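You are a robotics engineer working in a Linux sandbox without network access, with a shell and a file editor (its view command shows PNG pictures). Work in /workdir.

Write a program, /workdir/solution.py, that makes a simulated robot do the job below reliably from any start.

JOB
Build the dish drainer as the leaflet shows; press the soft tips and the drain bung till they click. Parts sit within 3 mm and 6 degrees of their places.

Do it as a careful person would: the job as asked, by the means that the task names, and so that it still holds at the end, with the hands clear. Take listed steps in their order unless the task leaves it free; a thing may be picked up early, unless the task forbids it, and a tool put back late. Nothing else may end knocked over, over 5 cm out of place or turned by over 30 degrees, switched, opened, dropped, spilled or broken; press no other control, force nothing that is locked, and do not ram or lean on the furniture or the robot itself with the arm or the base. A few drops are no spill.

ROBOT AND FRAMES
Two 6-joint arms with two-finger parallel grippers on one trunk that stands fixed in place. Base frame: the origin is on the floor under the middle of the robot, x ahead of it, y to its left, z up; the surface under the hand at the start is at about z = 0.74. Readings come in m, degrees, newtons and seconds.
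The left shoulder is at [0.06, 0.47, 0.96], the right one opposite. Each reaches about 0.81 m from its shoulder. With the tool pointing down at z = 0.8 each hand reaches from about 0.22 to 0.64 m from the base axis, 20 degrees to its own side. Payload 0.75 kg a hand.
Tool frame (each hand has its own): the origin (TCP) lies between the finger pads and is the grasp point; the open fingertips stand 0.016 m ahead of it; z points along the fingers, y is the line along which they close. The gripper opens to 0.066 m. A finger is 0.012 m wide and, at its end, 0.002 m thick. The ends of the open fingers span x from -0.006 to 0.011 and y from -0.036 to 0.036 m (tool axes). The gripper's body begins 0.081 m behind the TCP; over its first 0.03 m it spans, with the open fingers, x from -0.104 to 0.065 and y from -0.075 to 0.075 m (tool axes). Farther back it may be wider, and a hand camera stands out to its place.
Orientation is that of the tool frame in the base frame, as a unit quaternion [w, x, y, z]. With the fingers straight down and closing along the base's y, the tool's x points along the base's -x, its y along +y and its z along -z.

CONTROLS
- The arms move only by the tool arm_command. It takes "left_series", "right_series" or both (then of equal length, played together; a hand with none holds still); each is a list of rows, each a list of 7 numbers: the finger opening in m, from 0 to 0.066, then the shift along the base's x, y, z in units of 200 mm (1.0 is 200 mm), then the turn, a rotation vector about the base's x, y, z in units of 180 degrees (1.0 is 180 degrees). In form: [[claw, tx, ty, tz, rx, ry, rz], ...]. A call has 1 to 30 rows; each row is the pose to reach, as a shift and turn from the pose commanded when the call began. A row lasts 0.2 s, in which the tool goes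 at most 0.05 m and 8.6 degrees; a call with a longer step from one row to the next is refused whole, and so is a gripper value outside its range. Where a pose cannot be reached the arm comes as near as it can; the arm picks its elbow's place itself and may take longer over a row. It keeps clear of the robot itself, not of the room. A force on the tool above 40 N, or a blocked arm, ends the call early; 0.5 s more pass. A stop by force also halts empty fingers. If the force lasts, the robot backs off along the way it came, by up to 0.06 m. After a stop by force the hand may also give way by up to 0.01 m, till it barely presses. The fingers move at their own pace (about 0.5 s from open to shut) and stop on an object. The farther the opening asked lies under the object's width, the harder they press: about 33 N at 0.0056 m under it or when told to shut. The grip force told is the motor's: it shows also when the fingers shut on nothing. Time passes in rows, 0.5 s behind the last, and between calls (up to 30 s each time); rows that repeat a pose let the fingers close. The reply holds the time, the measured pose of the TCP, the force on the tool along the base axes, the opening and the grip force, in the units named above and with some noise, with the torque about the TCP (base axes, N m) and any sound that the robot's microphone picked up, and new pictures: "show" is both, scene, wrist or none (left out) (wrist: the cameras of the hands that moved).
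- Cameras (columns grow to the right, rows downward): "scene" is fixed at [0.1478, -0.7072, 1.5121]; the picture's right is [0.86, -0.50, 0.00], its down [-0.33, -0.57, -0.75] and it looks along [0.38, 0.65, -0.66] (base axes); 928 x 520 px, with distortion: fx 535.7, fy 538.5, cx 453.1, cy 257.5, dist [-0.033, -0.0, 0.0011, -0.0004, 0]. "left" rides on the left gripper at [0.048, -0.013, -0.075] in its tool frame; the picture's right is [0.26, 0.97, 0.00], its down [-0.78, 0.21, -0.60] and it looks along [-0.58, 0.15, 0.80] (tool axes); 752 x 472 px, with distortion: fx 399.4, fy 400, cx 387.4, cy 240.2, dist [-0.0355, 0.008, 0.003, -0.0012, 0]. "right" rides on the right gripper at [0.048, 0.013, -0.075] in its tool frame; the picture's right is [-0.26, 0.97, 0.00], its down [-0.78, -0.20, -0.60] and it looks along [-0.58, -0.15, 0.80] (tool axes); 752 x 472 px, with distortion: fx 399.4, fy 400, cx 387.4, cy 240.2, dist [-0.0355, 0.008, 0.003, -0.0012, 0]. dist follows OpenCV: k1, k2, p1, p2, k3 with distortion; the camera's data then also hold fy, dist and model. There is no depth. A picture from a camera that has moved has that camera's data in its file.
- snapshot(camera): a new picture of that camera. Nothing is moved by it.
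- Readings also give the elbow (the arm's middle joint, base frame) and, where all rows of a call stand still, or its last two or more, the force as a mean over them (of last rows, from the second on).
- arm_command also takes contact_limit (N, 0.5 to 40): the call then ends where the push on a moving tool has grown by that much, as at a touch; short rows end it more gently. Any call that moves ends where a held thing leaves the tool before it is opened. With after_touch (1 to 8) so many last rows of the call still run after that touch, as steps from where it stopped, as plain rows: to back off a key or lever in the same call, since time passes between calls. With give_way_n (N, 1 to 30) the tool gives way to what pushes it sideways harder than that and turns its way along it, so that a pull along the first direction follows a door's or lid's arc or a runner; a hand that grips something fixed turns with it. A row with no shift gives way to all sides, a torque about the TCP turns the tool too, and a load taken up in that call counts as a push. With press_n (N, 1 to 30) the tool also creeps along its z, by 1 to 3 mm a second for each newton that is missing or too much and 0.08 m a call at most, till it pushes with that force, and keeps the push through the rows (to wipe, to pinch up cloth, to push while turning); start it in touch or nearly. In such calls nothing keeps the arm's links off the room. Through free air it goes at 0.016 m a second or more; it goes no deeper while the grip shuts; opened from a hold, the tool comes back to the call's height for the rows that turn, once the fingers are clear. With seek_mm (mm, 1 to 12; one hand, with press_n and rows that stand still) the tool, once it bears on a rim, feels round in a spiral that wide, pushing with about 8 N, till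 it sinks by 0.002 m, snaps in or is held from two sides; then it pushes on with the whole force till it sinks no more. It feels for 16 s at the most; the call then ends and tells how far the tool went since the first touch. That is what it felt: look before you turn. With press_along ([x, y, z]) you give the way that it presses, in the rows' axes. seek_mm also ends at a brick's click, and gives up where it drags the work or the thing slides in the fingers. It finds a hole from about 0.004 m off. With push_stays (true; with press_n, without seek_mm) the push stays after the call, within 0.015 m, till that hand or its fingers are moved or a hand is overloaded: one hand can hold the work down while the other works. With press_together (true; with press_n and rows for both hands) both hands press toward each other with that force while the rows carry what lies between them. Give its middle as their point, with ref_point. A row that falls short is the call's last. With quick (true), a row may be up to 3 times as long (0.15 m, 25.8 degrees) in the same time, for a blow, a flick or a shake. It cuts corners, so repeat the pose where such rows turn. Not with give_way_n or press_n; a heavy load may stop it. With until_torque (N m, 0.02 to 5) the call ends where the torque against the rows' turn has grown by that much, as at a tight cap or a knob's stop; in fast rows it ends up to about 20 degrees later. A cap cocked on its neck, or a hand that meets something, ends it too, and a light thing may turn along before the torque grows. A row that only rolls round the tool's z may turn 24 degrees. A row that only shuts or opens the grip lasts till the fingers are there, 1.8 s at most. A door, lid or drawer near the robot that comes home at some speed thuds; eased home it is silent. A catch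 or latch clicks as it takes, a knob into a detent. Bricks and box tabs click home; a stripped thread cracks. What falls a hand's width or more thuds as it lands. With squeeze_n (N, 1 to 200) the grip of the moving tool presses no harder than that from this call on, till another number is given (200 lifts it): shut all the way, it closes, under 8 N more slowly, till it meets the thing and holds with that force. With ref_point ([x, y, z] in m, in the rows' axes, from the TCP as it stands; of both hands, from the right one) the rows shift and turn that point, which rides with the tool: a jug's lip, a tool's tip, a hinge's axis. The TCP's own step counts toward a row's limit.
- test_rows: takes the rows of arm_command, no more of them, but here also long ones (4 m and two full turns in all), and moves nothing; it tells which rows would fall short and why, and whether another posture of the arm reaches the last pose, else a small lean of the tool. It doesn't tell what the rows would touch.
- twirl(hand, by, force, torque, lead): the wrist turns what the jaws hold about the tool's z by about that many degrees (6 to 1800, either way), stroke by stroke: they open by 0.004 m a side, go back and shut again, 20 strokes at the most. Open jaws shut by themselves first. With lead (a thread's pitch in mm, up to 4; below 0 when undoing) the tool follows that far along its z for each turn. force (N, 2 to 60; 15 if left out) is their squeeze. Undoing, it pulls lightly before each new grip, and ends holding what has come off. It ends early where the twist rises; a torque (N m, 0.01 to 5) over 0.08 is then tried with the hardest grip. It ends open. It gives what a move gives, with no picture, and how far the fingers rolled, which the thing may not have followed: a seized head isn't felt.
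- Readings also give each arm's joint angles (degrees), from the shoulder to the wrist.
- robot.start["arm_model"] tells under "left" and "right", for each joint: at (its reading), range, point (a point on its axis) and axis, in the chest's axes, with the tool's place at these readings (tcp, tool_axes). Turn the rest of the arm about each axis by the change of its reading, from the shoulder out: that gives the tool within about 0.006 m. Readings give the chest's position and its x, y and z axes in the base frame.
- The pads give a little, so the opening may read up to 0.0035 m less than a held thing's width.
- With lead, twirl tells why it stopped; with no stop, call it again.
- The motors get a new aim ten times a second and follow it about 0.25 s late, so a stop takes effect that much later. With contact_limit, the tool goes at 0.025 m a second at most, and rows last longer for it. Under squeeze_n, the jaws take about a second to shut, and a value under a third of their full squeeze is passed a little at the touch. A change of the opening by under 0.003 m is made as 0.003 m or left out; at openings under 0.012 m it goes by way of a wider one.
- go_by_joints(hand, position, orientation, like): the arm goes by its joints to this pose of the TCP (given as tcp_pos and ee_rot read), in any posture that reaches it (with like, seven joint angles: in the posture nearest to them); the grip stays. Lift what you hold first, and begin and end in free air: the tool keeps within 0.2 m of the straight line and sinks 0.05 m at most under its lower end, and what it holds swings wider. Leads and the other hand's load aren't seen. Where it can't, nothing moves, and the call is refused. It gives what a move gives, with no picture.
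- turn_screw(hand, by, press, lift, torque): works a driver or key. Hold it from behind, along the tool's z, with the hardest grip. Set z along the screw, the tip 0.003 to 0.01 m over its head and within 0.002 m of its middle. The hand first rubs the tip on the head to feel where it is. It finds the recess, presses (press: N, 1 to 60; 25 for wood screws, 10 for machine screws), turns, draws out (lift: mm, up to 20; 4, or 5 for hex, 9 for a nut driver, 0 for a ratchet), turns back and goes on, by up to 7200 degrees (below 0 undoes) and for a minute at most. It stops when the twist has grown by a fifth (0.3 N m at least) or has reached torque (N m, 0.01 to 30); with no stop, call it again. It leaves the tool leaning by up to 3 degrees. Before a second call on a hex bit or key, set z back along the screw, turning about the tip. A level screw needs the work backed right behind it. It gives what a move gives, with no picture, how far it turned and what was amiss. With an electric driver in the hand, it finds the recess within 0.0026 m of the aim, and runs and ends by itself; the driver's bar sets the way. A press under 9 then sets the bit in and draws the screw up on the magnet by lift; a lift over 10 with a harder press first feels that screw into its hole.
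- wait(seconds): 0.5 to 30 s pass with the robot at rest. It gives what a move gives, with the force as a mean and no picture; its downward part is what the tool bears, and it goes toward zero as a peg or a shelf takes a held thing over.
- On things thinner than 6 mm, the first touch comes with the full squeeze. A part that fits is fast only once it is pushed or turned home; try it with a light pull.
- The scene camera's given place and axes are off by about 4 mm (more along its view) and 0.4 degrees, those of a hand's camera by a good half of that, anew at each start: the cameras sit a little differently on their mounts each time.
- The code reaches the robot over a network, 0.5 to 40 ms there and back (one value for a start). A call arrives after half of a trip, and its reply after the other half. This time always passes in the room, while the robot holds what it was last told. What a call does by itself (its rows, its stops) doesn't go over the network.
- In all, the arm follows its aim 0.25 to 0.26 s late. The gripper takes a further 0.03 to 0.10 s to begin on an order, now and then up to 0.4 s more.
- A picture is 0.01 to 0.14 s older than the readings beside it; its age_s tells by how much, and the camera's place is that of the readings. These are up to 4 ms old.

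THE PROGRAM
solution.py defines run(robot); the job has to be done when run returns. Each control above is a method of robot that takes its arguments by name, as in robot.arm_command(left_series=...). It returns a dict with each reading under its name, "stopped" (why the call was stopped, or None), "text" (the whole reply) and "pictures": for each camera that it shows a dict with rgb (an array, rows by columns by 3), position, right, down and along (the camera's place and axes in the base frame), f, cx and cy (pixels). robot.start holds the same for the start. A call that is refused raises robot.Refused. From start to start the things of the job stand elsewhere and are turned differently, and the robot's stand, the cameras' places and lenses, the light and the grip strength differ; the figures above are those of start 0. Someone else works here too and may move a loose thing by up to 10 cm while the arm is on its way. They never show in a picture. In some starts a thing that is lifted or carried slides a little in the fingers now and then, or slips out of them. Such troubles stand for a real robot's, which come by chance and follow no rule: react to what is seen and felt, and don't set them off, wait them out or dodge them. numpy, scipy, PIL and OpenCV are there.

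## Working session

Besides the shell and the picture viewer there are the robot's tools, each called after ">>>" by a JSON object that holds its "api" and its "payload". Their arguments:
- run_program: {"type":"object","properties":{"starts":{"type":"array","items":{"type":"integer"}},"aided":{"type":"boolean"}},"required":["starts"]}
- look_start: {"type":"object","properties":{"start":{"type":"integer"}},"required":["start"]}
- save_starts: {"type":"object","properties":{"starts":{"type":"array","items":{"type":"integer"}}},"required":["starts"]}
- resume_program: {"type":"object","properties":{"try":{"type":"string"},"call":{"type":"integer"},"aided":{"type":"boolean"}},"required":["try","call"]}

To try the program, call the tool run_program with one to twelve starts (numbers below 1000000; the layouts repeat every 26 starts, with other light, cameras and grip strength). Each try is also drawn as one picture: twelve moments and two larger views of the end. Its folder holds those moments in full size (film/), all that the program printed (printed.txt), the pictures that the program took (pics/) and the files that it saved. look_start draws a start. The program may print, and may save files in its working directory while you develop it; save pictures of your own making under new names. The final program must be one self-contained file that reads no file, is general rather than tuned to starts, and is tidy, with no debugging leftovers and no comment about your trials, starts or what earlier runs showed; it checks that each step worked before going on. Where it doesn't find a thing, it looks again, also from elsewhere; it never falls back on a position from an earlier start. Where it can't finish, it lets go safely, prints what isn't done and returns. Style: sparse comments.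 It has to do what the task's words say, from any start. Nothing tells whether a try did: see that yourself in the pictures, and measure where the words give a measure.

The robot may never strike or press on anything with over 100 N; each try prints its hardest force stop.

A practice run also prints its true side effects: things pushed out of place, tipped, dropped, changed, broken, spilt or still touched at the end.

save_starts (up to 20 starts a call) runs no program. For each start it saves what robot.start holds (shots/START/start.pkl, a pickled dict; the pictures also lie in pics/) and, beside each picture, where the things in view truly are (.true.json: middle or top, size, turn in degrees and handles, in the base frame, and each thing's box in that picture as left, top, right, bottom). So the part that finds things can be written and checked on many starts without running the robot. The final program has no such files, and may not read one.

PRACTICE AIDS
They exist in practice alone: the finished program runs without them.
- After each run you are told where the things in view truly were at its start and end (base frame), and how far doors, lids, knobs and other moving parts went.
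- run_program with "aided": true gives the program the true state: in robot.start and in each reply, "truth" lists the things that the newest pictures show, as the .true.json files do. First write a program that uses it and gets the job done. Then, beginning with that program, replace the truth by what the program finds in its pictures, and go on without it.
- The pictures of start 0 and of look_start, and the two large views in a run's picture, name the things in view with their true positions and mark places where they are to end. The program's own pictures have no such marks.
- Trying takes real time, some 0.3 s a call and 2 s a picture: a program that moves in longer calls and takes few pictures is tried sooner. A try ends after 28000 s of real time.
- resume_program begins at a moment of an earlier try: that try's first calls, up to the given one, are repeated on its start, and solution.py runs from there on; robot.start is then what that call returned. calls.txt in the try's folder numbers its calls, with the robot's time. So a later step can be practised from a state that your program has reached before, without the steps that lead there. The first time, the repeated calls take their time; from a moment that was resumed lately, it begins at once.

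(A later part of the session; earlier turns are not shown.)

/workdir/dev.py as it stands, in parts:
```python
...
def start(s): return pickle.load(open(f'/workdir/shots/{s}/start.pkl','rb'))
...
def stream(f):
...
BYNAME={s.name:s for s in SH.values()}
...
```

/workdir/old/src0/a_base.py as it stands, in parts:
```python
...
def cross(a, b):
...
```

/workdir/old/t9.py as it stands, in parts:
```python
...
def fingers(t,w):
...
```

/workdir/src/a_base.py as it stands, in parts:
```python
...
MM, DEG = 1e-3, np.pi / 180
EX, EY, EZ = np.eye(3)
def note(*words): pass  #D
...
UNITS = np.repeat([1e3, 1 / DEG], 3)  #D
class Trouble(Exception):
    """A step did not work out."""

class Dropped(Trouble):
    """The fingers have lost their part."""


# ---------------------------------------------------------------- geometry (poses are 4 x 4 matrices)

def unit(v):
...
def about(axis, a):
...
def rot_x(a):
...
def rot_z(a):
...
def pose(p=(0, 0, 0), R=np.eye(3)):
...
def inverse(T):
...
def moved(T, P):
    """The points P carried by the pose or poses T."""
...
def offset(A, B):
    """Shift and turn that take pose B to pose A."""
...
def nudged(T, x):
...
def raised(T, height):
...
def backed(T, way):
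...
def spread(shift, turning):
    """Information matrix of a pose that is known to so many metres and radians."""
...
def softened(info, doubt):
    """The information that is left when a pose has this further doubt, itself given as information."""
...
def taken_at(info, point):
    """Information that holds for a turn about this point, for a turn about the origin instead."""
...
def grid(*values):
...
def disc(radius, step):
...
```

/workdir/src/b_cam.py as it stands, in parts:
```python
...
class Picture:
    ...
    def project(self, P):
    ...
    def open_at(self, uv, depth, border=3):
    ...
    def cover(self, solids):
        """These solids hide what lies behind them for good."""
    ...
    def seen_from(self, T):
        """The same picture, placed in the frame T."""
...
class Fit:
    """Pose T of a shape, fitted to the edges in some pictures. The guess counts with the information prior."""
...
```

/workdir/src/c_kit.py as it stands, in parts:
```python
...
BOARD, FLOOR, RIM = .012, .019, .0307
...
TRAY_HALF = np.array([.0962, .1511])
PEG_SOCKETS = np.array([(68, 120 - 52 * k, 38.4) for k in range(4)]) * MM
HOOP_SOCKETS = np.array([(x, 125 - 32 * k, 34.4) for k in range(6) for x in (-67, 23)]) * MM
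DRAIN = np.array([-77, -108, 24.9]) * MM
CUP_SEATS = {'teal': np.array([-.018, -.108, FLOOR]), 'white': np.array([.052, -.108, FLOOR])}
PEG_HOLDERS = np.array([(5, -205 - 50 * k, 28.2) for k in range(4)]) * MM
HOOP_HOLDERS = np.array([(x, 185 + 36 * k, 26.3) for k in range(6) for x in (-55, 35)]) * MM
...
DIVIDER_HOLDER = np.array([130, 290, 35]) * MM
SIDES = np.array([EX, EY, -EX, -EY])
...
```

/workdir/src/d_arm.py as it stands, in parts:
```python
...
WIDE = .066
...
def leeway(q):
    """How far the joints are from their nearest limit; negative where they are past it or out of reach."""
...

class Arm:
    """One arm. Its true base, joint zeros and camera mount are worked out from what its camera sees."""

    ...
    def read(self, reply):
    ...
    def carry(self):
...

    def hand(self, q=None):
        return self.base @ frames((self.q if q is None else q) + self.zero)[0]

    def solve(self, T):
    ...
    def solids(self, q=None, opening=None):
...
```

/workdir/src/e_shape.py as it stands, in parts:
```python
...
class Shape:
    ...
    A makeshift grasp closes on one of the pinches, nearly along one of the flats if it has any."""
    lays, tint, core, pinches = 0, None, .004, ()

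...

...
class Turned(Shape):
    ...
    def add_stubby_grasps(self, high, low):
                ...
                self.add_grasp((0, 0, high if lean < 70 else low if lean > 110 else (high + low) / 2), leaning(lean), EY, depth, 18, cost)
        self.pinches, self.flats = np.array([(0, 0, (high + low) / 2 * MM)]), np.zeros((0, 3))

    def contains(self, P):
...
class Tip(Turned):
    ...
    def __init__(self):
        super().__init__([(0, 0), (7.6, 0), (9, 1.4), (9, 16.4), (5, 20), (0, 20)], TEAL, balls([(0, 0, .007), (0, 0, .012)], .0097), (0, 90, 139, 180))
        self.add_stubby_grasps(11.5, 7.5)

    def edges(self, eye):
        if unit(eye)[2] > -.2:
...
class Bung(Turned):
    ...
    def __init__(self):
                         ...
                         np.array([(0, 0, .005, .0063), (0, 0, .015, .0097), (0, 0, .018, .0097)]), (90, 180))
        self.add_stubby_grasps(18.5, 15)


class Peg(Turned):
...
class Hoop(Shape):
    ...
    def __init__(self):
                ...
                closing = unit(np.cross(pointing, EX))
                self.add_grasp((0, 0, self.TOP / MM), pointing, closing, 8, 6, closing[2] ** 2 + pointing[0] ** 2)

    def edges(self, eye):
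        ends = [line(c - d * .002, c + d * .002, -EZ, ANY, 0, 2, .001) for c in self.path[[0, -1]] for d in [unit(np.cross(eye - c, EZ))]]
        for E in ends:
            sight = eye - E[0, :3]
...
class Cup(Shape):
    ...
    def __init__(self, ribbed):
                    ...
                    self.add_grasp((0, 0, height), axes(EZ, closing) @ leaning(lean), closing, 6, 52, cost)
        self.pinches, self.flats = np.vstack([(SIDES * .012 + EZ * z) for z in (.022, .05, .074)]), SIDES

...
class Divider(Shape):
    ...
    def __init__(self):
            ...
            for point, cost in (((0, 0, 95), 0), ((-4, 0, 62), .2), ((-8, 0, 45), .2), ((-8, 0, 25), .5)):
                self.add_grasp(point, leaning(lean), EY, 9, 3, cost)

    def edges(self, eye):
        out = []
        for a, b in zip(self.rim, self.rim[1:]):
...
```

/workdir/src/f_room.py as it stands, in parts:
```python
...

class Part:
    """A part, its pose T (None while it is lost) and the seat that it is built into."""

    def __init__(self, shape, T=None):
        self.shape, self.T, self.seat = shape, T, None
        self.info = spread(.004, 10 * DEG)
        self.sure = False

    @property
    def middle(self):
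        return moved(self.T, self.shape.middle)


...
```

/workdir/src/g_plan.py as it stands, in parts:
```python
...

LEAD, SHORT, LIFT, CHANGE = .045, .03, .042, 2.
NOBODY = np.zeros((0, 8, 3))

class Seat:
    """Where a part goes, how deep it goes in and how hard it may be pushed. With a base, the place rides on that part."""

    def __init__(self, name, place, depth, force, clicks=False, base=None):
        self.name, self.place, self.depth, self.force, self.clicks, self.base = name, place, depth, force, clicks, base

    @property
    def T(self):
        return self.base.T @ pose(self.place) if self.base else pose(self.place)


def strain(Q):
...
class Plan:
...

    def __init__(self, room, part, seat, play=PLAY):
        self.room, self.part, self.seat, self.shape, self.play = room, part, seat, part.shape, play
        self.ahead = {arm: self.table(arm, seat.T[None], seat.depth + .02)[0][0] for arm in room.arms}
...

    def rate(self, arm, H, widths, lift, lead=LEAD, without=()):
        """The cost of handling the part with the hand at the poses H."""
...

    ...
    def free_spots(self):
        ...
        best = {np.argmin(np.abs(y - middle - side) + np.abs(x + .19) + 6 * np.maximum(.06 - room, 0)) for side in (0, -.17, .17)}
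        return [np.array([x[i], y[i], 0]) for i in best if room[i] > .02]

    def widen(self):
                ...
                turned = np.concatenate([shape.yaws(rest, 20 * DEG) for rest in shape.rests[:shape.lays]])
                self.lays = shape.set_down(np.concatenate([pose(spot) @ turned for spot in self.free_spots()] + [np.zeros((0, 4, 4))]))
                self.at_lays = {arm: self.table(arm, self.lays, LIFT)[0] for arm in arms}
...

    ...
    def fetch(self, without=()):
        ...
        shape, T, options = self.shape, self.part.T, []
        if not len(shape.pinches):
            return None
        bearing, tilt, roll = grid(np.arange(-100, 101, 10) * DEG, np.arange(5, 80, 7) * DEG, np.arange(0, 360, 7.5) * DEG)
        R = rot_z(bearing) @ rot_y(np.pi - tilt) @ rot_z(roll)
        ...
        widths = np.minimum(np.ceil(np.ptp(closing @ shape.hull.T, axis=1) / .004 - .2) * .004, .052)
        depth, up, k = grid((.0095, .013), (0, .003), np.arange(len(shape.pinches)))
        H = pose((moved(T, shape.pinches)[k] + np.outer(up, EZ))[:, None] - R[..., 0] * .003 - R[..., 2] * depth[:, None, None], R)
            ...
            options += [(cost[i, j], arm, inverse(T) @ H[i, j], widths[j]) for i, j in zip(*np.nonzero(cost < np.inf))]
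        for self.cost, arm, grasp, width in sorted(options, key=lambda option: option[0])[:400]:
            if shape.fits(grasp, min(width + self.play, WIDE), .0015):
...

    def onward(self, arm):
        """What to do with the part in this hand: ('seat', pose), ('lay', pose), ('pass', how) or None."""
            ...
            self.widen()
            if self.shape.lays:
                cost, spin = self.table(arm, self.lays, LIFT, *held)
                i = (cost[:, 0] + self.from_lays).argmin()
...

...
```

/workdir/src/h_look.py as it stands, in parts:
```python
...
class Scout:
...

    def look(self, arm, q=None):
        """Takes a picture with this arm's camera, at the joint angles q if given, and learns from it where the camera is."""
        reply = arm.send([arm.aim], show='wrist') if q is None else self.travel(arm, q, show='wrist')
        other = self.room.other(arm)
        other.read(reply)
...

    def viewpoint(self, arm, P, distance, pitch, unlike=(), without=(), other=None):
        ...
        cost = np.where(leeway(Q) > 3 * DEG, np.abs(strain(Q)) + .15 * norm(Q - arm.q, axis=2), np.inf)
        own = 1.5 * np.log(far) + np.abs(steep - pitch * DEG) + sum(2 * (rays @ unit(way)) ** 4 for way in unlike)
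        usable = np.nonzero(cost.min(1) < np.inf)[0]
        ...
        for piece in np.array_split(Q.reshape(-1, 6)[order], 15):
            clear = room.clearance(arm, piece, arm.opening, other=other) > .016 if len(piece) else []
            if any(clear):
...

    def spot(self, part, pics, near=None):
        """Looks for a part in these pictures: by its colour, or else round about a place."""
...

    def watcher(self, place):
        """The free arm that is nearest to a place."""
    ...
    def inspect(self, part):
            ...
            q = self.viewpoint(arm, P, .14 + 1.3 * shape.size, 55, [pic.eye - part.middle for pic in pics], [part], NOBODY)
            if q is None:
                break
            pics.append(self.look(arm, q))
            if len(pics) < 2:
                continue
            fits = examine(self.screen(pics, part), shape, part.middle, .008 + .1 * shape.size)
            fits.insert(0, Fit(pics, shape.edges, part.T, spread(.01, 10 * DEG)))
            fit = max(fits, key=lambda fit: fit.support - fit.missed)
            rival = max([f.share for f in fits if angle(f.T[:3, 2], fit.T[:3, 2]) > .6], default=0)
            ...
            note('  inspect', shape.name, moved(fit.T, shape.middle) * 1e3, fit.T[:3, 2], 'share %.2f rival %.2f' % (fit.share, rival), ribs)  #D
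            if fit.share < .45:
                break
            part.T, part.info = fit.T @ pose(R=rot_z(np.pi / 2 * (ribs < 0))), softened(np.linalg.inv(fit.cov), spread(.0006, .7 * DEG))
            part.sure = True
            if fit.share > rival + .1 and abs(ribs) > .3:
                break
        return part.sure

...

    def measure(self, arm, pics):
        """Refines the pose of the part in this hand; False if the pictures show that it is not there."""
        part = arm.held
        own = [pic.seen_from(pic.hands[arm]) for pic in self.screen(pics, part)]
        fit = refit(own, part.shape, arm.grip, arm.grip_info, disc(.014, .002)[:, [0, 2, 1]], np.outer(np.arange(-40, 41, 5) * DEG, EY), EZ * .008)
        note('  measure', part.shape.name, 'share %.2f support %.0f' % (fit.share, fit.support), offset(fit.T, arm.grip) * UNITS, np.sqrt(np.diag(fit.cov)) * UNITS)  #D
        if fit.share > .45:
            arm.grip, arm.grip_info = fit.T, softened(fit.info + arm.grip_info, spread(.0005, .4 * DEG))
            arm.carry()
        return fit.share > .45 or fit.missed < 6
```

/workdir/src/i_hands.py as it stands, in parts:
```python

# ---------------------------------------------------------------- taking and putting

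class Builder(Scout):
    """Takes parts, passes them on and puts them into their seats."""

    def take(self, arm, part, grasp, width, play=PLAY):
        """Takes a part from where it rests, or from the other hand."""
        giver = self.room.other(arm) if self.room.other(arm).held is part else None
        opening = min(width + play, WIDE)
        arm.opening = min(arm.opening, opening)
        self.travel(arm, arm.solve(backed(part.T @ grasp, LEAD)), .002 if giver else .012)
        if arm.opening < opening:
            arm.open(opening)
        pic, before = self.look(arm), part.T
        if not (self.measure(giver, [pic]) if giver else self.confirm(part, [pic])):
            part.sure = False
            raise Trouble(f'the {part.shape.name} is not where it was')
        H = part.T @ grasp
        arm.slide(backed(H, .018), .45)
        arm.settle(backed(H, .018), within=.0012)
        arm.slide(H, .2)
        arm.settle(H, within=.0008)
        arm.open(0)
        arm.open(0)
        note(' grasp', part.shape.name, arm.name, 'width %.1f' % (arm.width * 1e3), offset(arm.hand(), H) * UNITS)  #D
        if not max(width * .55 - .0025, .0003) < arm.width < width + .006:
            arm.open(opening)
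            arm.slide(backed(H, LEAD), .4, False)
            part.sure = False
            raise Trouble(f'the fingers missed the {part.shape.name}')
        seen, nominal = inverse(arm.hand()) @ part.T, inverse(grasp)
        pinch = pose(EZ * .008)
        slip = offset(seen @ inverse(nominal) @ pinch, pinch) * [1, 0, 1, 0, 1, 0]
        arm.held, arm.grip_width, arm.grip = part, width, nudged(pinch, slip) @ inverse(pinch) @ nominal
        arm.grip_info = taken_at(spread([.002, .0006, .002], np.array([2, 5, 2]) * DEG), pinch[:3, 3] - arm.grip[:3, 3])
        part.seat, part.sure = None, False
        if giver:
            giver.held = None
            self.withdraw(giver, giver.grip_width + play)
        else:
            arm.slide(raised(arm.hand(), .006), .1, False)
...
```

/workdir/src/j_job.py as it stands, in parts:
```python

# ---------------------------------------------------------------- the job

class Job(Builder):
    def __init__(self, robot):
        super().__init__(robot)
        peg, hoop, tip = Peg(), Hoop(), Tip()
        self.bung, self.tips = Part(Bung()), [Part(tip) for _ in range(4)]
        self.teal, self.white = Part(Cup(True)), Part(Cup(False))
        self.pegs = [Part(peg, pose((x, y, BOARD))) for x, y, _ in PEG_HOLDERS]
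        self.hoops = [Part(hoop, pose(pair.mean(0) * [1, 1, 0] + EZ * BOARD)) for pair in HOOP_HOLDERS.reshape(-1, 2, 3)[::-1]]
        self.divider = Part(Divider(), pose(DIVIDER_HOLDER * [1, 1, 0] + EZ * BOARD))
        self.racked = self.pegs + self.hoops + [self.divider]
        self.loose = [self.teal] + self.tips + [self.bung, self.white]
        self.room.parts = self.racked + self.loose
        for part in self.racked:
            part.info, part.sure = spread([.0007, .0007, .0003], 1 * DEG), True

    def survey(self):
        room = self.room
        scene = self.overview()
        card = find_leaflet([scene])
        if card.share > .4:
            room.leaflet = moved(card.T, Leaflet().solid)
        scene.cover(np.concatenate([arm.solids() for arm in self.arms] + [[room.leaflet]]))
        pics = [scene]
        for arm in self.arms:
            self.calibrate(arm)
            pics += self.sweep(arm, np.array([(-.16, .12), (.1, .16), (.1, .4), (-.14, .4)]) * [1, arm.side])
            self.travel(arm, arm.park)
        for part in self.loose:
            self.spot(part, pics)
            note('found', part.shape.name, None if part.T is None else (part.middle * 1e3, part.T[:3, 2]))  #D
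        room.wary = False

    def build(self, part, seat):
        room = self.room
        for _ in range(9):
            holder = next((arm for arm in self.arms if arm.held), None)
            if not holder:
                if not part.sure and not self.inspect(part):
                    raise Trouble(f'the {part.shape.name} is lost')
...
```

```bash
cd /workdir; python3 - <<'E'
def sub(f,a,b):
    s=open(f).read(); assert s.count(a)==1,(f,a,s.count(a)); open(f,'w').write(s.replace(a,b))
def cut(f,a,b,new):
    s=open(f).read(); i=s.index(a); j=s.index(b,i+1) if b else len(s); open(f,'w').write(s[:i]+new+s[j:])
f='src/e_shape.py'
sub(f,"        self.pinches, self.flats = np.array([(0, 0, (high + low) / 2 * MM)]), np.zeros((0, 3))\n","")
sub(f,"    lays, tint, core, pinches = 0, None, .004, ()","    lays, tint, core, pinches, flats = 0, None, .004, (), ()")
sub(f,"        self.add_stubby_grasps(11.5, 7.5)\n","        self.add_stubby_grasps(11.5, 7.5)\n        self.pinches = np.outer([.009, .005, .013], EZ)\n")
sub(f,"        self.add_stubby_grasps(18.5, 15)\n","        self.add_stubby_grasps(18.5, 15)\n        self.pinches = np.outer([.015, .011, .021, .005], EZ)\n")
sub(f,"np.vstack([(SIDES * .012 + EZ * z) for z in (.022, .05, .074)]), SIDES","np.vstack([SIDES * .012 + EZ * z for z in (.05, .074, .022)]), SIDES")
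sub(f,'''closing[2] ** 2 + pointing[0] ** 2)
''','''closing[2] ** 2 + pointing[0] ** 2)
        for side, lean in zip(*grid((1, -1), (-45, -25, 0, 25, 45))):
            self.add_grasp((0, 0, self.TOP / MM), rot_z(lean * DEG) @ EY * side, EZ, 14.5 if lean == 0 else 17, 6, 2.5)
            self.add_grasp((self.HALF / MM * side, 0, 45), rot_x(lean * DEG) @ EY * side, EX, 14.5 if lean == 0 else 17, 6, 2.5)
''')
sub(f,'''                self.add_grasp(point, leaning(lean), EY, 9, 3, cost)
''','''                self.add_grasp(point, leaning(lean), EY, 9, 3, cost)
        for side, lean, height in zip(*grid((1, -1), (-40, -20, 0, 20, 40), (20, 60))):
            self.add_grasp((0, 0, height), rot_x(lean * DEG) @ EY * side, EX, 16 + abs(lean) / 10, 44, 3)
''')
f='src/f_room.py'
cut(f,"class Part:","    @property",'''class Part:
    """A part, its pose T (None while it is lost), the poses where it may be found then, and the seat that it is built into."""

    def __init__(self, shape, T=None):
        self.shape, self.T, self.former, self.seat = shape, T, [], None
        self.info, self.sure = spread(.004, 10 * DEG), False

    def lose(self):
        self.former, self.T, self.sure = [self.T] + self.former[:1], None, False

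''')
f='src/g_plan.py'
cut(f,"class Seat:","    @property",'''class Seat:
    """Where one of the parts goes, how deep it goes in and whether it clicks. With a base, the place rides on the part in that seat."""

    def __init__(self, name, parts, place, depth, clicks=False, base=None):
        self.name, self.parts, self.place, self.depth, self.clicks, self.base = name, parts, place, depth, clicks, base

    @property
    def part(self):
        return next((part for part in self.parts if part.seat is self), None)

''')
sub(f,"self.base.T @ pose(self.place) if self.base else pose(self.place)","(self.base.part.T if self.base.part else self.base.T) @ pose(self.place) if self.base else pose(self.place)")
cut(f,"    def __init__(self, room, part, seat","    def rate(",'''    def __init__(self, room, part, seat=None):
        self.room, self.part, self.seat, self.shape, self.lays = room, part, seat, part.shape, None
        self.ahead = seat and {arm: self.table(arm, seat.T[None], seat.depth + .02)[0][0] for arm in room.arms}

''')
s=open(f).read().replace("self.play","PLAY"); open(f,'w').write(s)
cut(f,"        depth, up, k = grid(","    def onward(",'''        reach, k = grid(np.arange(4), np.arange(len(shape.pinches)))
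        depth, up = np.array([(.0095, 0), (.013, 0), (.013, .003), (.015, .003)])[reach].T
        H = pose((moved(T, shape.pinches)[k] + np.outer(up, EZ))[:, None] - R[..., 0] * .003 - R[..., 2] * depth[:, None, None], R)
        extra = 6 * skew + 20 * widths + (.5 * reach ** 1.5 + .5 * k / len(shape.pinches))[:, None]
        for arm in self.room.arms:
            cost = self.rate(arm, H, widths, LIFT, SHORT, without) + extra
            options += [(cost[i, j], arm, inverse(T) @ H[i, j], widths[j]) for i, j in zip(*np.nonzero(cost < np.inf))]
        spots = self.free_spots()
        for self.cost, arm, grasp, width in sorted(options, key=lambda option: option[0])[:400]:
            if shape.fits(grasp, min(width + PLAY, WIDE), .0015):
                place = self.place_for(arm, grasp, width, spots)
                if place is not None:
                    return arm, grasp, width, place
        self.cost = np.inf
        return None

    def place_for(self, arm, grasp, width, spots):
        """A pose at one of the spots, tilted as the part is now, in which this grasp can set it down; or None."""
        turned = pose(R=rot_z(np.arange(0, 360, 15) * DEG)) @ pose(-self.part.middle) @ self.part.T
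        poses = self.shape.set_down((pose(spots)[:, None] @ turned).reshape(-1, 4, 4))
        cost = self.rate(arm, poses @ grasp, width, LIFT, SHORT)
        return poses[cost.argmin()] if (cost < np.inf).any() else None

''')
sub(f,"        return [np.array([x[i], y[i], 0]) for i in best if room[i] > .02]","        return np.c_[x, y, 0 * x][[i for i in best if room[i] > .02]]")
sub(f,"shape.set_down(np.concatenate([pose(spot) @ turned for spot in self.free_spots()] + [np.zeros((0, 4, 4))]))","shape.set_down((pose(self.free_spots())[:, None] @ turned).reshape(-1, 4, 4))")
sub(f,'''        if not len(shape.pinches):
            return None
''','''        self.cost = np.inf
        if not len(shape.pinches):
            return None
''')
sub(f,'''        for self.cost, arm, grasp, width in sorted''','''        for cost, arm, grasp, width in sorted''')
sub(f,'''                    return arm, grasp, width, place
        self.cost = np.inf
''','''                    self.cost = cost
                    return arm, grasp, width, place
''')
sub(f,"            if self.shape.lays:\n                cost, spin = self.table(arm, self.lays, LIFT, *held)","            if self.shape.lays and not len(self.lays):\n                break\n            if self.shape.lays:\n                cost, spin = self.table(arm, self.lays, LIFT, *held)")

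f='src/h_look.py'
sub(f,'''        reply = arm.send([arm.aim], show='wrist') if q is None else self.travel(arm, q, show='wrist')
''','''        if q is None:
            reply = arm.send([arm.aim], show='wrist')
        elif arm.held or arm.opening == WIDE:
            reply = self.travel(arm, q, show='wrist')
        else:
            self.travel(arm, q)
            reply = arm.open(WIDE, show='wrist')
''')
sub(f,"sum(2 * (rays @ unit(way)) ** 4 for way in unlike)","sum(1.7 * np.abs(rays @ unit(way)) ** 2.5 for way in unlike)")
sub(f,"clear = room.clearance(arm, piece, arm.opening, other=other)","clear = room.clearance(arm, piece, arm.width if arm.held else WIDE, other=other)")
cut(f,"    def spot(","    def watcher(",'''    def spot(self, part, pics):
        """Looks for a part in these pictures: where it was before, then by its colour or else round about."""
        shape, found = part.shape, []
        self.screen(pics, part)
        for T in part.former:
            seen = nearest_pictures(pics, moved(T, shape.middle), 3)
            fit = Fit(seen, shape.edges, T, spread(.006, 8 * DEG))
            found += [fit] if fit.share > .6 and fit.support > 300 * shape.size else []
        near = [moved(T, shape.middle) + d for T in part.former[:1] for d in sorted(disc(.101, .05), key=norm)]
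        for place in [] if found else hints(pics, shape, 5) if shape.tint else near:
            seen = nearest_pictures(pics, place, 3)
            fits = examine(seen, shape, place, max(.7 * shape.size, .008)) if seen else []
            fit = fits[0] if fits else None
            note('  spot', shape.name, place * 1e3, len(seen), fit and (moved(fit.T, shape.middle) * 1e3, fit.T[:3, 2], '%.2f %.0f' % (fit.share, fit.support)))  #D
            if fit and fit.share > .4 and fit.support > 300 * shape.size * (.4 if len(seen) < 2 else 1):
                found.append(fit)
                if fit.share > .6:
                    break
        if found:
            fit = max(found, key=lambda fit: fit.share)
            part.T, part.info, part.sure = fit.T, softened(np.linalg.inv(fit.cov), spread(.002, 5 * DEG)), False
        note('found', shape.name, None if part.T is None else (part.middle * 1e3, part.T[:3, 2]))  #D
        return bool(found)

    def find(self, part, start=0):
        """Searches for a lost part in ever wider rounds, with the hands high up."""
        near = moved(part.former[0], part.shape.middle) if part.former else np.zeros(3)
        for arm in self.arms:
            if norm(arm.q - arm.park) > .1:
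                self.travel(arm, arm.park)
        pics, self.room.wary = [], True
        try:
            for stage in range(start, 3):
                arm = self.watcher(near)
                if stage == 0:
                    pics += self.sweep(arm, [near[:2]], 85)
                    pics += self.sweep(arm, [near[:2]], 50, [pic.eye - near for pic in pics])
                else:
                    pics = pics[-4:] + [self.overview()]
                    for arm in [arm] if stage == 1 else [arm for arm in self.arms if not arm.held]:
                        places = near[:2] + SIDES[:, :2] * .1 if stage == 1 else np.c_[tuple(grid((-.24, .12), (.05, .27, .5)))] * [1, arm.side]
                        pics += self.sweep(arm, places, 60)
                        self.travel(arm, arm.park)
                if self.spot(part, pics):
                    return True
            return False
        finally:
            self.room.wary = False

    def absent(self, part, pic):
        """Whether this picture shows that the part is not where it should be."""
        if norm(part.middle - pic.eye) > .4 or not pic.open_at(pic.project(part.middle), np.array(.016), 15):
            return False
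        fit = Fit(self.screen([pic], part), part.shape.edges, part.T, spread(.003, 6 * DEG), (7, 4, 2))
        if fit.share < .4 and fit.missed > 3: note('  absent?', part.shape.name, '%.2f %.1f' % (fit.share, fit.missed))  #D
        return fit.share < .25 and fit.missed > 300 * part.shape.size + 2

''')
sub(f,'''            if fit.share < .45:
                break
            part.T, part.info = fit.T @ pose(R=rot_z(np.pi / 2 * (ribs < 0))), softened(np.linalg.inv(fit.cov), spread(.0006, .7 * DEG))
            part.sure = True
''','''            part.T, part.info = fit.T @ pose(R=rot_z(np.pi / 2 * (ribs < 0))), softened(np.linalg.inv(fit.cov), spread(.0006, .7 * DEG))
            part.sure = fit.share > .45 and not self.absent(part, pics[-1])
            if not part.sure:
                break
''')
cut(f,"    def measure(",None,'''    def measure(self, arm, pics):
        """The fit of the part in this hand, in the hand's frame."""
        shape = arm.held.shape
        own = [pic.seen_from(pic.hands[arm]) for pic in self.screen(pics, arm.held)]
        for far, step, turning in ((.014, .002, np.arange(-40, 41, 5)), (.03, .003, np.arange(-180, 180, 8))):
            fit = refit(own, shape, arm.grip, arm.grip_info, disc(far, step)[:, [0, 2, 1]], np.outer(turning * DEG, EY), EZ * .008)
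            if fit.share > .45 or len(pics) < 2:
                break
        note('  measure', shape.name, len(pics), 'share %.2f support %.0f' % (fit.share, fit.support), offset(fit.T, arm.grip) * UNITS, np.sqrt(np.diag(fit.cov))[:3] * 1e3)  #D
        return fit
''')

open('src/i_hands.py','w').write('''

# ---------------------------------------------------------------- taking and putting

class Builder(Scout):
    """Takes parts, passes them on and puts them into their seats."""

    def take(self, arm, part, grasp, width, lead=LEAD):
        """Takes a part from where it rests, or from the other hand."""
        giver = self.room.other(arm) if self.room.other(arm).held is part else None
        opening = min(width + PLAY, WIDE)
        arm.opening = min(arm.opening, opening)
        self.travel(arm, arm.solve(backed(part.T @ grasp, lead)), .002 if giver else .012)
        pic = self.look(arm, opening=opening)
        if giver:
            giver.hold(self.measure(giver, [pic]))
        else:
            self.watch(pic, part)
        H = part.T @ grasp
        arm.slide(backed(H, .018), .45)
        arm.settle(backed(H, .018), within=.0014, height=.4)
        arm.slide(H, .2)
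        arm.settle(H, within=.0011, height=.8)
        part.sure = False
        arm.open(0)
        arm.open(0)
        note(' grasp', part.shape.name, arm.name, 'width %.1f' % (arm.width * 1e3), offset(arm.hand(), H) * UNITS)  #D
        if not least_width(width) < arm.width < width + .006:
            self.withdraw(arm, opening)
            raise Trouble(f'the fingers missed the {part.shape.name}')
        seen, nominal = inverse(arm.hand()) @ part.T, inverse(grasp)
        pinch = pose(EZ * .008)
        slip = offset(seen @ inverse(nominal) @ pinch, pinch) * [1, 0, 1, 0, 1, 0]
        arm.held, arm.grip_width, arm.grip = part, width, nudged(pinch, slip) @ inverse(pinch) @ nominal
        arm.doubt_grip()
        if giver:
            giver.held = None
            self.withdraw(giver, giver.grip_width + PLAY)
        else:
            part.former, part.seat = [part.T], None
            arm.slide(raised(arm.hand(), .006), .1, False)
            arm.slide(raised(H, LIFT), .25)
        self.check_grip(arm)

    def watch(self, pic, part):
        """Makes sure that the part to be taken and the loose things near it are still in their places."""
        if not self.confirm(part, [pic]):
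            part.sure = False
            raise Trouble(f'the {part.shape.name} is not where it was')
        for other in self.room.parts:
            if other is not part and other.shape.lays and not other.seat and other.T is not None and self.absent(other, pic):
                other.lose()
                raise Trouble(f'the {other.shape.name} is not where it was')

    def check_grip(self, arm):
        if arm.width < least_width(arm.grip_width):
            raise Trouble(f'the {arm.held.shape.name} slipped out of the fingers')

    def withdraw(self, arm, opening):
        arm.open(opening)
        arm.open(opening)
        way = next((way for way in (LEAD, SHORT, .015) if leeway(arm.solve(backed(arm.hand(), way))) > -2 * DEG), 0)
        arm.slide(backed(arm.hand(), way), .35, False)

    def let_go(self, arm):
        part = arm.held
        arm.ease()
        arm.held, part.info, part.sure = None, spread(.0015, 3 * DEG), False
        self.withdraw(arm, arm.grip_width + PLAY)

    def observe(self, arm, unlike):
        """A picture of the part in this hand, taken from the side with the other hand's camera."""
        part, watcher, H = arm.held, self.room.other(arm), arm.hand()
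        low = part.shape.solid[np.argsort(part.shape.solid[:, 2])[:len(part.shape.solid) * 2 // 3 + 1], :3]
        P = moved(part.T, np.vstack([low[::len(low) // 5 + 1], part.shape.hull[np.argsort(part.shape.hull[:, 2])[:8:3]]]))
        moving = np.concatenate([arm.solids(q) for q in (arm.solve(raised(H, -.03)), arm.q) if leeway(q) > -9 * DEG])
        q = self.viewpoint(watcher, P, .125 + .9 * part.shape.size, 27, [np.cross(EZ, H[:3, 1])] + unlike, [part], moving)
        return [] if q is None else [self.look(watcher, q)]

    def gauge(self, arm, within, unlike=()):
        """Pictures of the part in this hand from both cameras, till it is known so well where its lower end is."""
        self.check_grip(arm)
        part, pics = arm.held, [self.look(arm)]
        for _ in range(3):
            pics += self.observe(arm, list(unlike) + [pic.eye - part.middle for pic in pics[1:]])
            fit = self.measure(arm, pics)
            level = arm.hand()[:2, :3]
            if fit.share > .55 and np.linalg.eigvalsh(level @ fit.cov[:3, :3] @ level.T).max() < within ** 2:
                break
        if not arm.hold(fit):
            raise Trouble(f'the {part.shape.name} is not to be made out in the fingers')
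        return pics

    def lay(self, arm, T, blind=False):
        """Sets the part down in order to take it in another way."""
        part = arm.held
        self.travel(arm, arm.solve(raised(T @ inverse(arm.grip), LIFT)))
        self.check_grip(arm)
        if not blind:
            before = arm.grip
            arm.hold(self.measure(arm, [self.look(arm)]))
            if not self.still_good(arm, T, before):
                return
        H = T @ inverse(arm.grip)
        arm.slide(raised(H, .008), .35)
        arm.settle(raised(H, .006), within=.002, height=.5)
        for level in (-.001, -.003, -.006):
            arm.slide(raised(H, level), .08, False)
            if arm.hand()[2, 3] < H[2, 3] + .001:
                break
        note(' lay', part.shape.name, arm.name, offset(arm.hand(), H) * UNITS)  #D
        self.let_go(arm)
        part.T, part.info = part.shape.set_down(pose(part.T[:3, 3], T[:3, :3])), spread([.002, .002, .0005], np.array([2, 2, 5]) * DEG)
        part.former, part.sure = [part.T], not blind and part.shape.core < .01

    def still_good(self, arm, T, grip):
        """Whether the hand can take its part to the pose T as planned for this earlier grip."""
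        q = arm.solve(T @ inverse(arm.grip))
        return norm(offset(arm.grip, grip)[3:]) < 4 * DEG or leeway(q) > -DEG and np.abs(q - arm.q).max() < .8 and \\
            self.room.clearance(arm, q[None], min(arm.grip_width + PLAY, WIDE), loaded=False, other=NOBODY)[0] > 0

    def height(self, arm, seat):
        return (arm.hand() @ arm.grip)[2, 3] - seat.T[2, 3]

    def insert(self, arm, seat, T):
        """Puts the part into its seat, turned as in T. False if it sits in the fingers otherwise than was planned for."""
        part, spin, views, aside = arm.held, inverse(seat.T) @ T, [], np.zeros(3)

        def hand_at(height):
            return pose(aside) @ raised(seat.T @ spin, height) @ inverse(arm.grip)

        self.travel(arm, arm.solve(hand_at(seat.depth + .02)))
        for attempt in range(6):
            for _ in range(3):
                grip, before = arm.grip, part.T
                pics = self.gauge(arm, .00035, views[-1:])
                if seat.base and not self.confirm(seat.base.part, pics):
                    raise Trouble(f'{seat.base.name} is not where it was')
                if not self.still_good(arm, seat.T @ spin, grip):
                    return False
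                if norm(moved(part.T, part.shape.hull) - moved(before, part.shape.hull), axis=1).max() < .005:
                    break
                self.travel(arm, arm.solve(hand_at(seat.depth + .015)), .006)
            views.append(pics[-1].eye - part.middle)
            aside = rot_z(2.4 * attempt) @ EX * .0012 * (attempt > 1)
            arm.slide(hand_at(seat.depth + .006))
            arm.settle(hand_at(seat.depth + .004), arm.grip[:3, 3], .0007, .15)
            arm.clicked = False
            if self.sink(arm, seat, hand_at) and (seat.clicks or self.bottomed(arm, seat) or self.sink(arm, seat, hand_at) and self.bottomed(arm, seat)):
                self.let_go(arm)
                return True
            arm.ease()
            arm.slide(raised(arm.hand(), max(seat.depth + .012 - self.height(arm, seat), .005)), .15, False)
            arm.doubt_grip()
        raise Trouble(f'the {part.shape.name} does not go in')

    def sink(self, arm, seat, hand_at):
        """Lowers the part into its seat and leans on it as far as it resists. False if it stays on the rim or sticks."""
        level = height = self.height(arm, seat)
        for _ in range(30):
            gentle = height > seat.depth - .002 or height < .0015 and not seat.clicks
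            most = SLIDE + arm.softness() * (3 if gentle else 22 if seat.clicks else 10)
            step = .003 + .4 * (height - level) + (.3 * min(seat.depth - height, height) if 0 < height < seat.depth else 0)
            level = min(max(level - step, height - most), height - .002)
            force = max(height - SLIDE - level, 0) / arm.softness()
            reply = arm.lean(hand_at(max(level, height - SLIDE) if force == 0 else height - SLIDE), force)
            before, height = height, self.height(arm, seat)
            note(' sink', 'level %.1f force %.1f height %.1f' % (level * 1e3, force, height * 1e3), (arm.hand() @ arm.grip)[:2, 3] * 1e3 - seat.T[:2, 3] * 1e3, arm.width)  #D
            self.check_grip(arm)
            spent = level < before - most + 1e-6 and height > before - .0008
            if arm.clicked or reply['stopped'] or height < -.005 or spent and (not gentle or height > seat.depth - .002 or not seat.clicks):
                break
        return arm.clicked if seat.clicks else height < .003

    def bottomed(self, arm, seat):
        """Whether the part, which may have slid in the fingers, is seen to be down in its seat."""
        arm.ease()
        arm.doubt_grip()
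        seen = arm.hold(self.measure(arm, [self.look(self.room.other(arm)), self.look(arm)]))
        off = (arm.hand() @ arm.grip)[:3, 3] - seat.T[:3, 3]
        note(' bottomed', seen, off * 1e3)  #D
        return not seen or off[2] < .003 and norm(off[:2]) < .004

    def check(self, part, seat, pics):
        """Measures a part at its seat; False if the pictures show that it is not home."""
        home = min(seat.T @ part.shape.spins, key=lambda T: norm(T - part.T))
        prior = spread([.0015, .0015, .005], 2.5 * DEG)
        fit = refit(self.screen(pics, part), part.shape, home, prior, np.outer(np.arange(0, min(seat.depth, .03) + .003, .0015), EZ))
        off = np.maximum(np.abs(fit.off) - np.sqrt(np.diag(fit.cov)), 0)
        note(' check', seat.name, 'share %.2f support %.0f' % (fit.share, fit.support), fit.off * UNITS, np.sqrt(np.diag(fit.cov))[:3] * 1e3)  #D
        if fit.share > .45:
            part.T, part.info = fit.T, softened(fit.info + prior, spread(.0004, .4 * DEG))
            return off[2] < .0025 and norm(off[:2]) < .0025 and norm(off[3:]) < 5.5 * DEG
        return fit.missed < 6
''')
f='src/d_arm.py'
sub(f,'''    def hand(self, q=None):''','''    def doubt_grip(self):
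        """The pads fix the part across them, but it may slide and turn between them."""
        self.grip_info = taken_at(spread([.002, .0008, .002], np.array([2, 5, 2]) * DEG), EZ * .008 - self.grip[:3, 3])

    def hold(self, fit):
        """Takes a fit of the held part for true, if it is a good one."""
        if fit.share > .45:
            self.grip, self.grip_info = fit.T, softened(np.linalg.inv(fit.cov), spread(.0007, .7 * DEG))
            self.carry()
        return fit.share > .45

    def hand(self, q=None):''')
sub(f,'''class Arm:''','''def least_width(width):
    """The least opening that is read while the fingers hold a thing of this width."""
    return max(min(width, .02) * .55 - .0025, width - .02, .0003)


class Arm:''')
f='src/h_look.py'
sub(f,"    def look(self, arm, q=None):","    def look(self, arm, q=None, opening=None):")
sub(f,'''        if q is None:
            reply = arm.send([arm.aim], show='wrist')
''','''        if q is None:
            reply = arm.send([arm.aim], show='wrist') if opening in (None, arm.opening) else arm.open(opening, show='wrist')
''')
sub('src/g_plan.py',"LEAD, SHORT, LIFT, CHANGE = .045, .03, .042, 2.","LEAD, SHORT, LIFT, SLIDE, CHANGE = .045, .03, .042, .005, 2.")
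sub('src/a_base.py','''class Dropped(Trouble):
    """The fingers have lost their part."""


''','')
E
```

```text
(no output)
```

```bash
cd /workdir; cat > ed.py <<'E'
def sub(f,a,b):
    f='/workdir/src/'+f if '/' not in f else f
    s=open(f).read(); assert s.count(a)==1,(f,a,s.count(a)); open(f,'w').write(s.replace(a,b))
def cut(f,a,b,new):
    f='/workdir/src/'+f if '/' not in f else f
    s=open(f).read(); assert s.count(a)==1,(f,a,s.count(a)); i=s.index(a); j=s.index(b,i+1) if b else len(s); open(f,'w').write(s[:i]+new+s[j:])
E
python3 - <<'E'
from ed import *
cut('i_hands.py',"        level = height = self.height(arm, seat)","    def bottomed(",'''        height, lead = self.height(arm, seat), 0
        for _ in range(30):
            force = 5.5 if height > seat.depth - .002 else 23 if seat.clicks else 11 if height > .0015 else 2.5
            step = .003 + .3 * max(min(seat.depth - height, height), 0)
            most = max(force * arm.softness() - .003, 0)
            lead = min(lead, most)
            reply = arm.lean(hand_at(height - step - min(lead, .002)), max(lead - .002, 0) / arm.softness())
            before, height = height, self.height(arm, seat)
            note(' sink', 'step %.1f force %.1f height %.1f' % (step * 1e3, (lead + .003) / arm.softness(), height * 1e3), (arm.hand() @ arm.grip)[:2, 3] * 1e3 - seat.T[:2, 3] * 1e3, arm.width)  #D
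            self.check_grip(arm)
            if arm.clicked or reply['stopped'] or height < -.005 or lead == most and height > before - .0008:
                break
            lead = 1.3 * max(lead + step + height - before, 0)
        return arm.clicked if seat.clicks else height < .003

''')
sub('g_plan.py',"LEAD, SHORT, LIFT, SLIDE, CHANGE = .045, .03, .042, .005, 2.","LEAD, SHORT, LIFT, CHANGE = .045, .03, .042, 2.")
open('src/j_job.py','w').write('''

# ---------------------------------------------------------------- the job

def under(P, height):
    return np.reshape(P, (-1, 3)).mean(0) * [1, 1, 0] + EZ * height


class Job(Builder):
    def __init__(self, robot):
        super().__init__(robot)
        peg, hoop, tip = Peg(), Hoop(), Tip()
        bung, teal, white, tips = Part(Bung()), Part(Cup(True)), Part(Cup(False)), [Part(tip) for _ in range(4)]
        pegs = [Part(peg, pose(under(holder, BOARD))) for holder in PEG_HOLDERS]
        hoops = [Part(hoop, pose(under(pair, BOARD))) for pair in HOOP_HOLDERS.reshape(-1, 2, 3)[::-1]]
        self.divider = Part(Divider(), pose(under(DIVIDER_HOLDER, BOARD)))
        self.holder = Seat("the divider's holder", [self.divider], under(DIVIDER_HOLDER, BOARD), DIVIDER_HOLDER[2] - BOARD)
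        self.loose = [teal] + tips + [bung, white]
        self.room.parts = pegs + hoops + [self.divider] + self.loose
        for part in pegs + hoops + [self.divider]:
            part.info, part.sure = spread([.0007, .0007, .0003], 1 * DEG), True
        posts = [Seat(f'peg {k + 1}', pegs, under(PEG_SOCKETS[k], FLOOR), .0194) for k in (1, 2, 0, 3)]
        cups = [Seat(f'the {name} cup', [cup], CUP_SEATS[name], .011) for name, cup in (('white', white), ('teal', teal))]
        self.seats = [Seat('the drain bung', [bung], under(DRAIN, FLOOR), .0059, True), *posts,
                      *(Seat(f'the tip on {post.name}', tips, EZ * .087, .013, True, post) for post in posts),
                      *(Seat(f'hoop {k + 1}', hoops, under(HOOP_SOCKETS[2 * k:2 * k + 2], FLOOR), .0154) for k in range(5, -1, -1)),
                      *cups, Seat('the divider', [self.divider], EZ * .003, .082, base=cups[1])]

    def survey(self):
        room = self.room
        scene = self.overview()
        card = find_leaflet([scene])
        if card.share > .4:
            room.leaflet = moved(card.T, Leaflet().solid)
        scene.cover(np.concatenate([arm.solids() for arm in self.arms] + [[room.leaflet]]))
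        pics = [scene]
        for arm in self.arms:
            self.calibrate(arm)
            pics += self.sweep(arm, np.array([(-.16, .12), (.1, .16), (.1, .4), (-.14, .4)]) * [1, arm.side])
            self.travel(arm, arm.park)
        for part in self.loose:
            self.spot(part, pics)
        room.wary = False
        for part in self.loose:
            if part.T is None:
                self.find(part, 2)

    def locate(self, part):
        for _ in range(3):
            if part.T is None and not self.find(part):
                break
            if part.sure or self.inspect(part):
                return
            part.lose()
        raise Trouble(f'the {part.shape.name} is not to be found')

    def make_way(self):
        """Fetches the loose parts that the pegs and hoops would put out of reach."""
        for part in self.loose:
            if part.T is not None and not part.seat and part.middle[0] > TRAY_HALF[0] and abs(part.middle[1]) < .3:
                seat = next(seat for seat in self.seats if part in seat.parts)
                now, parts = self.room.parts, [Part(s.parts[0].shape, s.T) for s in self.seats[:self.seats.index(seat)]]
                self.room.parts = parts + [other for other in now if other in self.loose or other is self.divider]
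                plan = Plan(self.room, part, seat)
                free = plan.pick() or plan.fetch() and plan.cost < 4
                self.room.parts = now
                note('AHEAD', part.shape.name, bool(free), plan.cost)  #D
                if not free:
                    self.attempt(self.bring, part)

    def bring(self, part, failures=0):
        """Moves a part that is hard to get at to a free spot, if need be after clearing the way to it."""
        self.locate(part)
        plan = Plan(self.room, part)
        how, cost = plan.fetch(), plan.cost + 1.5 * failures
        others = [other for other in self.loose + [self.divider] if other is not part and other.T is not None and not other.seat
                  and norm(other.middle - part.middle) < .2 and not any(arm.held is other for arm in self.arms)]
        for other in sorted(others, key=lambda other: norm(other.middle - part.middle))[:3] if cost > 7 else []:
            if plan.fetch([other]) and plan.cost + 3.5 < cost and failures >= 0:
                note('CLEAR', other.shape.name, cost, plan.cost)  #D
                if other is self.divider:
                    return self.bring_past_divider(part)
                return self.bring(other, -1)
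        if how is None:
            raise Trouble(f'the {part.shape.name} cannot be taken')
        arm, grasp, width, place = how
        note('FETCH', part.shape.name, arm.name, '%.1f' % cost, arm.solve(part.T @ grasp) / DEG, inverse(grasp)[:3, 2], grasp[:3, 3] * 1e3, width)  #D
        self.take(arm, part, grasp, width, SHORT)
        self.lay(arm, place, True)

    def bring_past_divider(self, part):
        """The right hand holds the divider while the left one fetches the part from behind it."""
        left, right = self.arms
        self.locate(self.divider)
        self.take(*self.choose(self.divider, self.seats[-1])[:1], self.divider, *self.choose(self.divider, self.seats[-1])[1:])
        raise Trouble('todo')

    def build(self, part, seat, failures=0):
        """Takes the part to the seat, with as many changes of grasp as that needs."""
        for _ in range(12):
            arm = next((arm for arm in self.arms if arm.held is part), None)
            if arm is None:
                self.locate(part)
                plan = Plan(self.room, part, seat)
                how = plan.pick()
                if how is None or plan.cost > 12 - failures and plan.fetch() and plan.cost < 4:
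                    self.bring(part, failures)
                    continue
                note('PICK', part.shape.name, how[0].name, '%.1f' % plan.cost, how[0].solve(part.T @ how[1]) / DEG, inverse(how[1])[:3, 2], how[1][:3, 3] * 1e3)  #D
                self.take(how[0], part, *how[1:])
                continue
            plan, other = Plan(self.room, part, seat), self.room.other(arm)
            kind, how = plan.onward(arm) or ('', None)
            note('NEXT', kind, '%.1f' % plan.cost)  #D
            if kind == 'lay':
                self.lay(arm, how)
            elif kind == 'pass':
                self.hand_over(arm, *how)
            elif kind != 'seat':
                self.put_away(arm)
            elif self.insert(arm, seat, how):
                if not self.check(part, seat, [self.look(other), self.look(arm)]) and not arm.clicked:
                    raise Trouble(f'the {part.shape.name} is not home')
                part.seat = seat
                return
        raise Trouble(f'the {part.shape.name} does not get to its place')

    def hand_over(self, giver, q, grasp, width):
        part, taker = giver.held, self.room.other(giver)
        planned = giver.hand(q) @ giver.grip
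        self.travel(giver, q)
        self.gauge(giver, .0008)
        if norm(offset(part.T, planned) / np.repeat([.006, 7 * DEG], 3)) < 1:
            self.take(taker, part, grasp, width)

    def put_away(self, arm):
        """Sets the held part down on a free spot just as it hangs in the fingers."""
        plan = Plan(self.room, arm.held)
        place = plan.place_for(arm, inverse(arm.grip), arm.grip_width, plan.free_spots())
        if place is None:
            raise Trouble(f'there is no place for the {arm.held.shape.name}')
        self.lay(arm, place, True)

    def recover(self):
        """After a mishap: sees which hands still hold something and takes them clear of the work."""
        for arm in self.arms:
            arm.ease()
            if arm.held:
                arm.open(0)
                if arm.width < least_width(arm.grip_width):
                    arm.held.lose()
                    arm.held = None
                    arm.open(arm.grip_width + PLAY)
            ways = [raised(arm.hand(), np.linspace(0, .04, 5))] + [backed(arm.hand(), np.linspace(0, .04, 5))] * (not arm.held)
            ways = [Q for Q in map(arm.solve, ways) if (leeway(Q) > -3 * DEG).all()]
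            room = [self.room.clearance(arm, Q, arm.width) for Q in ways]
            if ways and room[0][0] < .004:
                arm.slide(arm.hand(ways[np.argmax([r.sum() for r in room])][-1]), .2, False)

    def attempt(self, action, *things):
        """Whether the action went through; if not, the hands are made ready for the next."""
        try:
            action(*things)
            return True
        except (Trouble, self.robot.Refused) as trouble:
            print('Trouble:', trouble)
            note('TROUBLE', trouble); state(self)  #D
        if action != self.recover:
            self.attempt(self.recover)
        return False

    def fill(self, seat):
        for failures in range(7):
            spare = [part for part in seat.parts if not part.seat]
            held = [arm.held for arm in self.arms if arm.held in spare]
            lost = [part for part in self.loose if part.T is None and part.former]
            for part in lost[:2 * (failures < 4)]:
                self.attempt(self.locate, part)
            if self.attempt(self.build, (held or spare[failures // 4 % len(spare):])[0], seat, failures):
                return
        for arm in self.arms:
            if arm.held:
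                self.attempt(self.put_away, arm)

    def review(self):
        """Looks the built parts over from all round; one that is not home counts as not built."""
        pics = []
        for arm in self.arms:
            for y in (.08, -.08):
                place = np.array([[0, y, .06]])
                q = self.viewpoint(arm, place, .26, 45, [pic.eye - place[0] for pic in pics[-1:]], other=NOBODY)
                pics += [] if q is None else [self.look(arm, q)]
            self.travel(arm, arm.park)
        for seat in self.seats:
            part = seat.part
            if part and not self.check(part, seat, pics) and not self.check(part, seat, self.close_ups(part)):
                part.seat, part.sure = None, False

    def close_ups(self, part):
        arm, pics = self.watcher(part.middle), []
        for _ in range(2):
            P = moved(part.T, part.shape.solid[::len(part.shape.solid) // 6 + 1, :3])
            q = self.viewpoint(arm, P, .14 + 1.3 * part.shape.size, 35, [pic.eye - part.middle for pic in pics], [part], NOBODY)
            pics += [] if q is None else [self.look(arm, q)]
        return pics

    def work(self):
        self.survey()
        for _ in range(3):
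            for seat in self.seats:
                if not seat.part and (not seat.base or seat.base.part):
                    note('=====', seat.name); state(self)  #D
                    self.fill(seat)
                    if seat is self.seats[0]:
                        self.make_way()
            self.attempt(self.review)
            if all(seat.part for seat in self.seats):
                break

    def finish(self):
        for arm in self.arms:
            if arm.held:
                self.attempt(self.put_away, arm)
            self.attempt(self.travel, arm, arm.park)


def run(robot):
    robot = Rec(robot)  #D
    try:
        job = Job(robot)
    except (Trouble, robot.Refused) as trouble:
        print('Nothing is built:', trouble)
        return
    job.attempt(job.work)
    job.finish()
    undone = [seat.name for seat in job.seats if not seat.part]
    print('Not done: ' + ', '.join(undone) if undone else 'The dish drainer is built.')
    note('END', undone, 'cpu', time.process_time())  #D
''')
E
cat > t.py <<'E'
from dev import *
def restore(run,k=-1,n=None):
    S=list(stream(f'runs/{run}/states.pkl')); st=S[k] if n is None else [s for s in S if s['n']==n][0]
    class Rb: pass
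    rb=Rb(); rb.start=next(stream(f'runs/{run}/replies.pkl'))[2]; A=[Arm(rb,h) for h in('left','right')]
    R=Room(A,st['kit'],np.array(rb.start['pictures']['scene']['position'])); R.wary=False; R.leaflet=st['leaflet']
    R.parts=[Part(BYNAME[n],T) for n,T,s in st['parts']]
    for p,(n,T,s) in zip(R.parts,st['parts']): p.seat=s
    for a,d in zip(A,st['arms']): a.__dict__.update(d); a.held=None if d['held'] is None else R.parts[d['held']]
    return R
if __name__=='__main__':
    R=restore('014_start112'); d=R.parts[10]; teal=R.parts[11]
    cs=Seat('c',[teal],CUP_SEATS['teal'],.011); teal.seat=cs
    pl=Plan(R,d,Seat('d',[d],EZ*.003,.082,base=cs))
    print([(a.name,(v<np.inf).sum(),v.min()) for a,v in pl.ahead.items()])
    print([(a.name,(pl.table(a,d.T[None],LIFT)[0]<np.inf).sum()) for a in R.arms])
    print(pl.pick(),pl.cost)
E
python3 t.py
```

```text
[('left', np.int64(0), np.float64(inf)), ('right', np.int64(11), np.float64(0.4471732927131778))]
[('left', np.int64(13)), ('right', np.int64(0))]
None inf
```

```bash
cd /workdir; cp t.py rs.py; cat > t.py <<'E'
from rs import *
R=restore('014_start112'); d=R.parts[10]; teal=R.parts[11]
cs=Seat('c',[teal],CUP_SEATS['teal'],.011); teal.seat=cs
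pl=Plan(R,d,Seat('d',[d],EZ*.003,.082,base=cs)); sh=d.shape; L,Rr=R.arms
def ds(k): G=sh.grasps[k]; return (G[:3,3]+G[:3,2]*.009).round(3).tolist(),int(np.degrees(np.arctan2(G[0,2],-G[2,2]))),int(G[1,1])
here=pl.table(L,d.T[None],LIFT)[0][0]
print('left',[ds(k) for k in np.nonzero(here<np.inf)[0]])
print('right',[ds(k) for k in np.nonzero(pl.ahead[Rr]<np.inf)[0]])
pl.widen()
for k in np.nonzero(here<np.inf)[0]: print(ds(k),pl.ahead[L][k],pl.passing(L,inverse(sh.grasps[k]),.003)[0])
print([a.q/DEG for a in R.arms])
E
python3 t.py
```

```text
left [([0.003, 0.0, 0.096], 20, 0), ([-0.003, 0.0, 0.094], 20, 0), ([-0.001, 0.0, 0.063], 20, 0), ([-0.007, 0.0, 0.061], 20, 0), ([-0.005, 0.0, 0.046], 20, 0), ([-0.011, 0.0, 0.044], 20, 0), ([0.002, 0.0, 0.097], 35, 0), ([-0.002, 0.0, 0.093], 35, 0), ([-0.002, 0.0, 0.064], 35, 0), ([0.002, 0.0, 0.097], 45, 0), ([0.002, 0.0, 0.097], 55, 0), ([0.0, -0.006, 0.069], 0, 0), ([0.0, 0.006, 0.069], 0, 0)]
right [([0.003, 0.0, 0.096], 20, 0), ([-0.003, 0.0, 0.094], 20, 0), ([0.002, 0.0, 0.097], 35, 0), ([-0.002, 0.0, 0.093], 35, 0), ([0.002, 0.0, 0.097], 45, 0), ([-0.002, 0.0, 0.093], 45, 0), ([0.002, 0.0, 0.097], 55, 0), ([-0.002, 0.0, 0.093], 55, 0), ([0.001, 0.0, 0.098], 65, 0), ([-0.001, 0.0, 0.092], 65, 0), ([0.001, 0.0, 0.098], 80, 0)]
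([0.003, 0.0, 0.096], 20, 0) inf inf
([-0.003, 0.0, 0.094], 20, 0) inf inf
([-0.001, 0.0, 0.063], 20, 0) 3.349658549107458 inf
([-0.007, 0.0, 0.061], 20, 0) 3.2724132353451356 inf
([-0.005, 0.0, 0.046], 20, 0) 3.0396376718632014 inf
([-0.011, 0.0, 0.044], 20, 0) 3.0046994866815115 inf
([0.002, 0.0, 0.097], 35, 0) inf inf
([-0.002, 0.0, 0.093], 35, 0) inf inf
([-0.002, 0.0, 0.064], 35, 0) 3.363215809867416 inf
([0.002, 0.0, 0.097], 45, 0) inf inf
([0.002, 0.0, 0.097], 55, 0) inf inf
([0.0, -0.006, 0.069], 0, 0) 3.879357596419894 inf
([0.0, 0.006, 0.069], 0, 0) 3.879357596419894 inf
[array([-33.08,  57.55,  53.13, -56.2 ,  51.31, 143.  ]), array([ 43.63,  38.75,  67.69, -13.99,  61.26,  47.3 ])]
```

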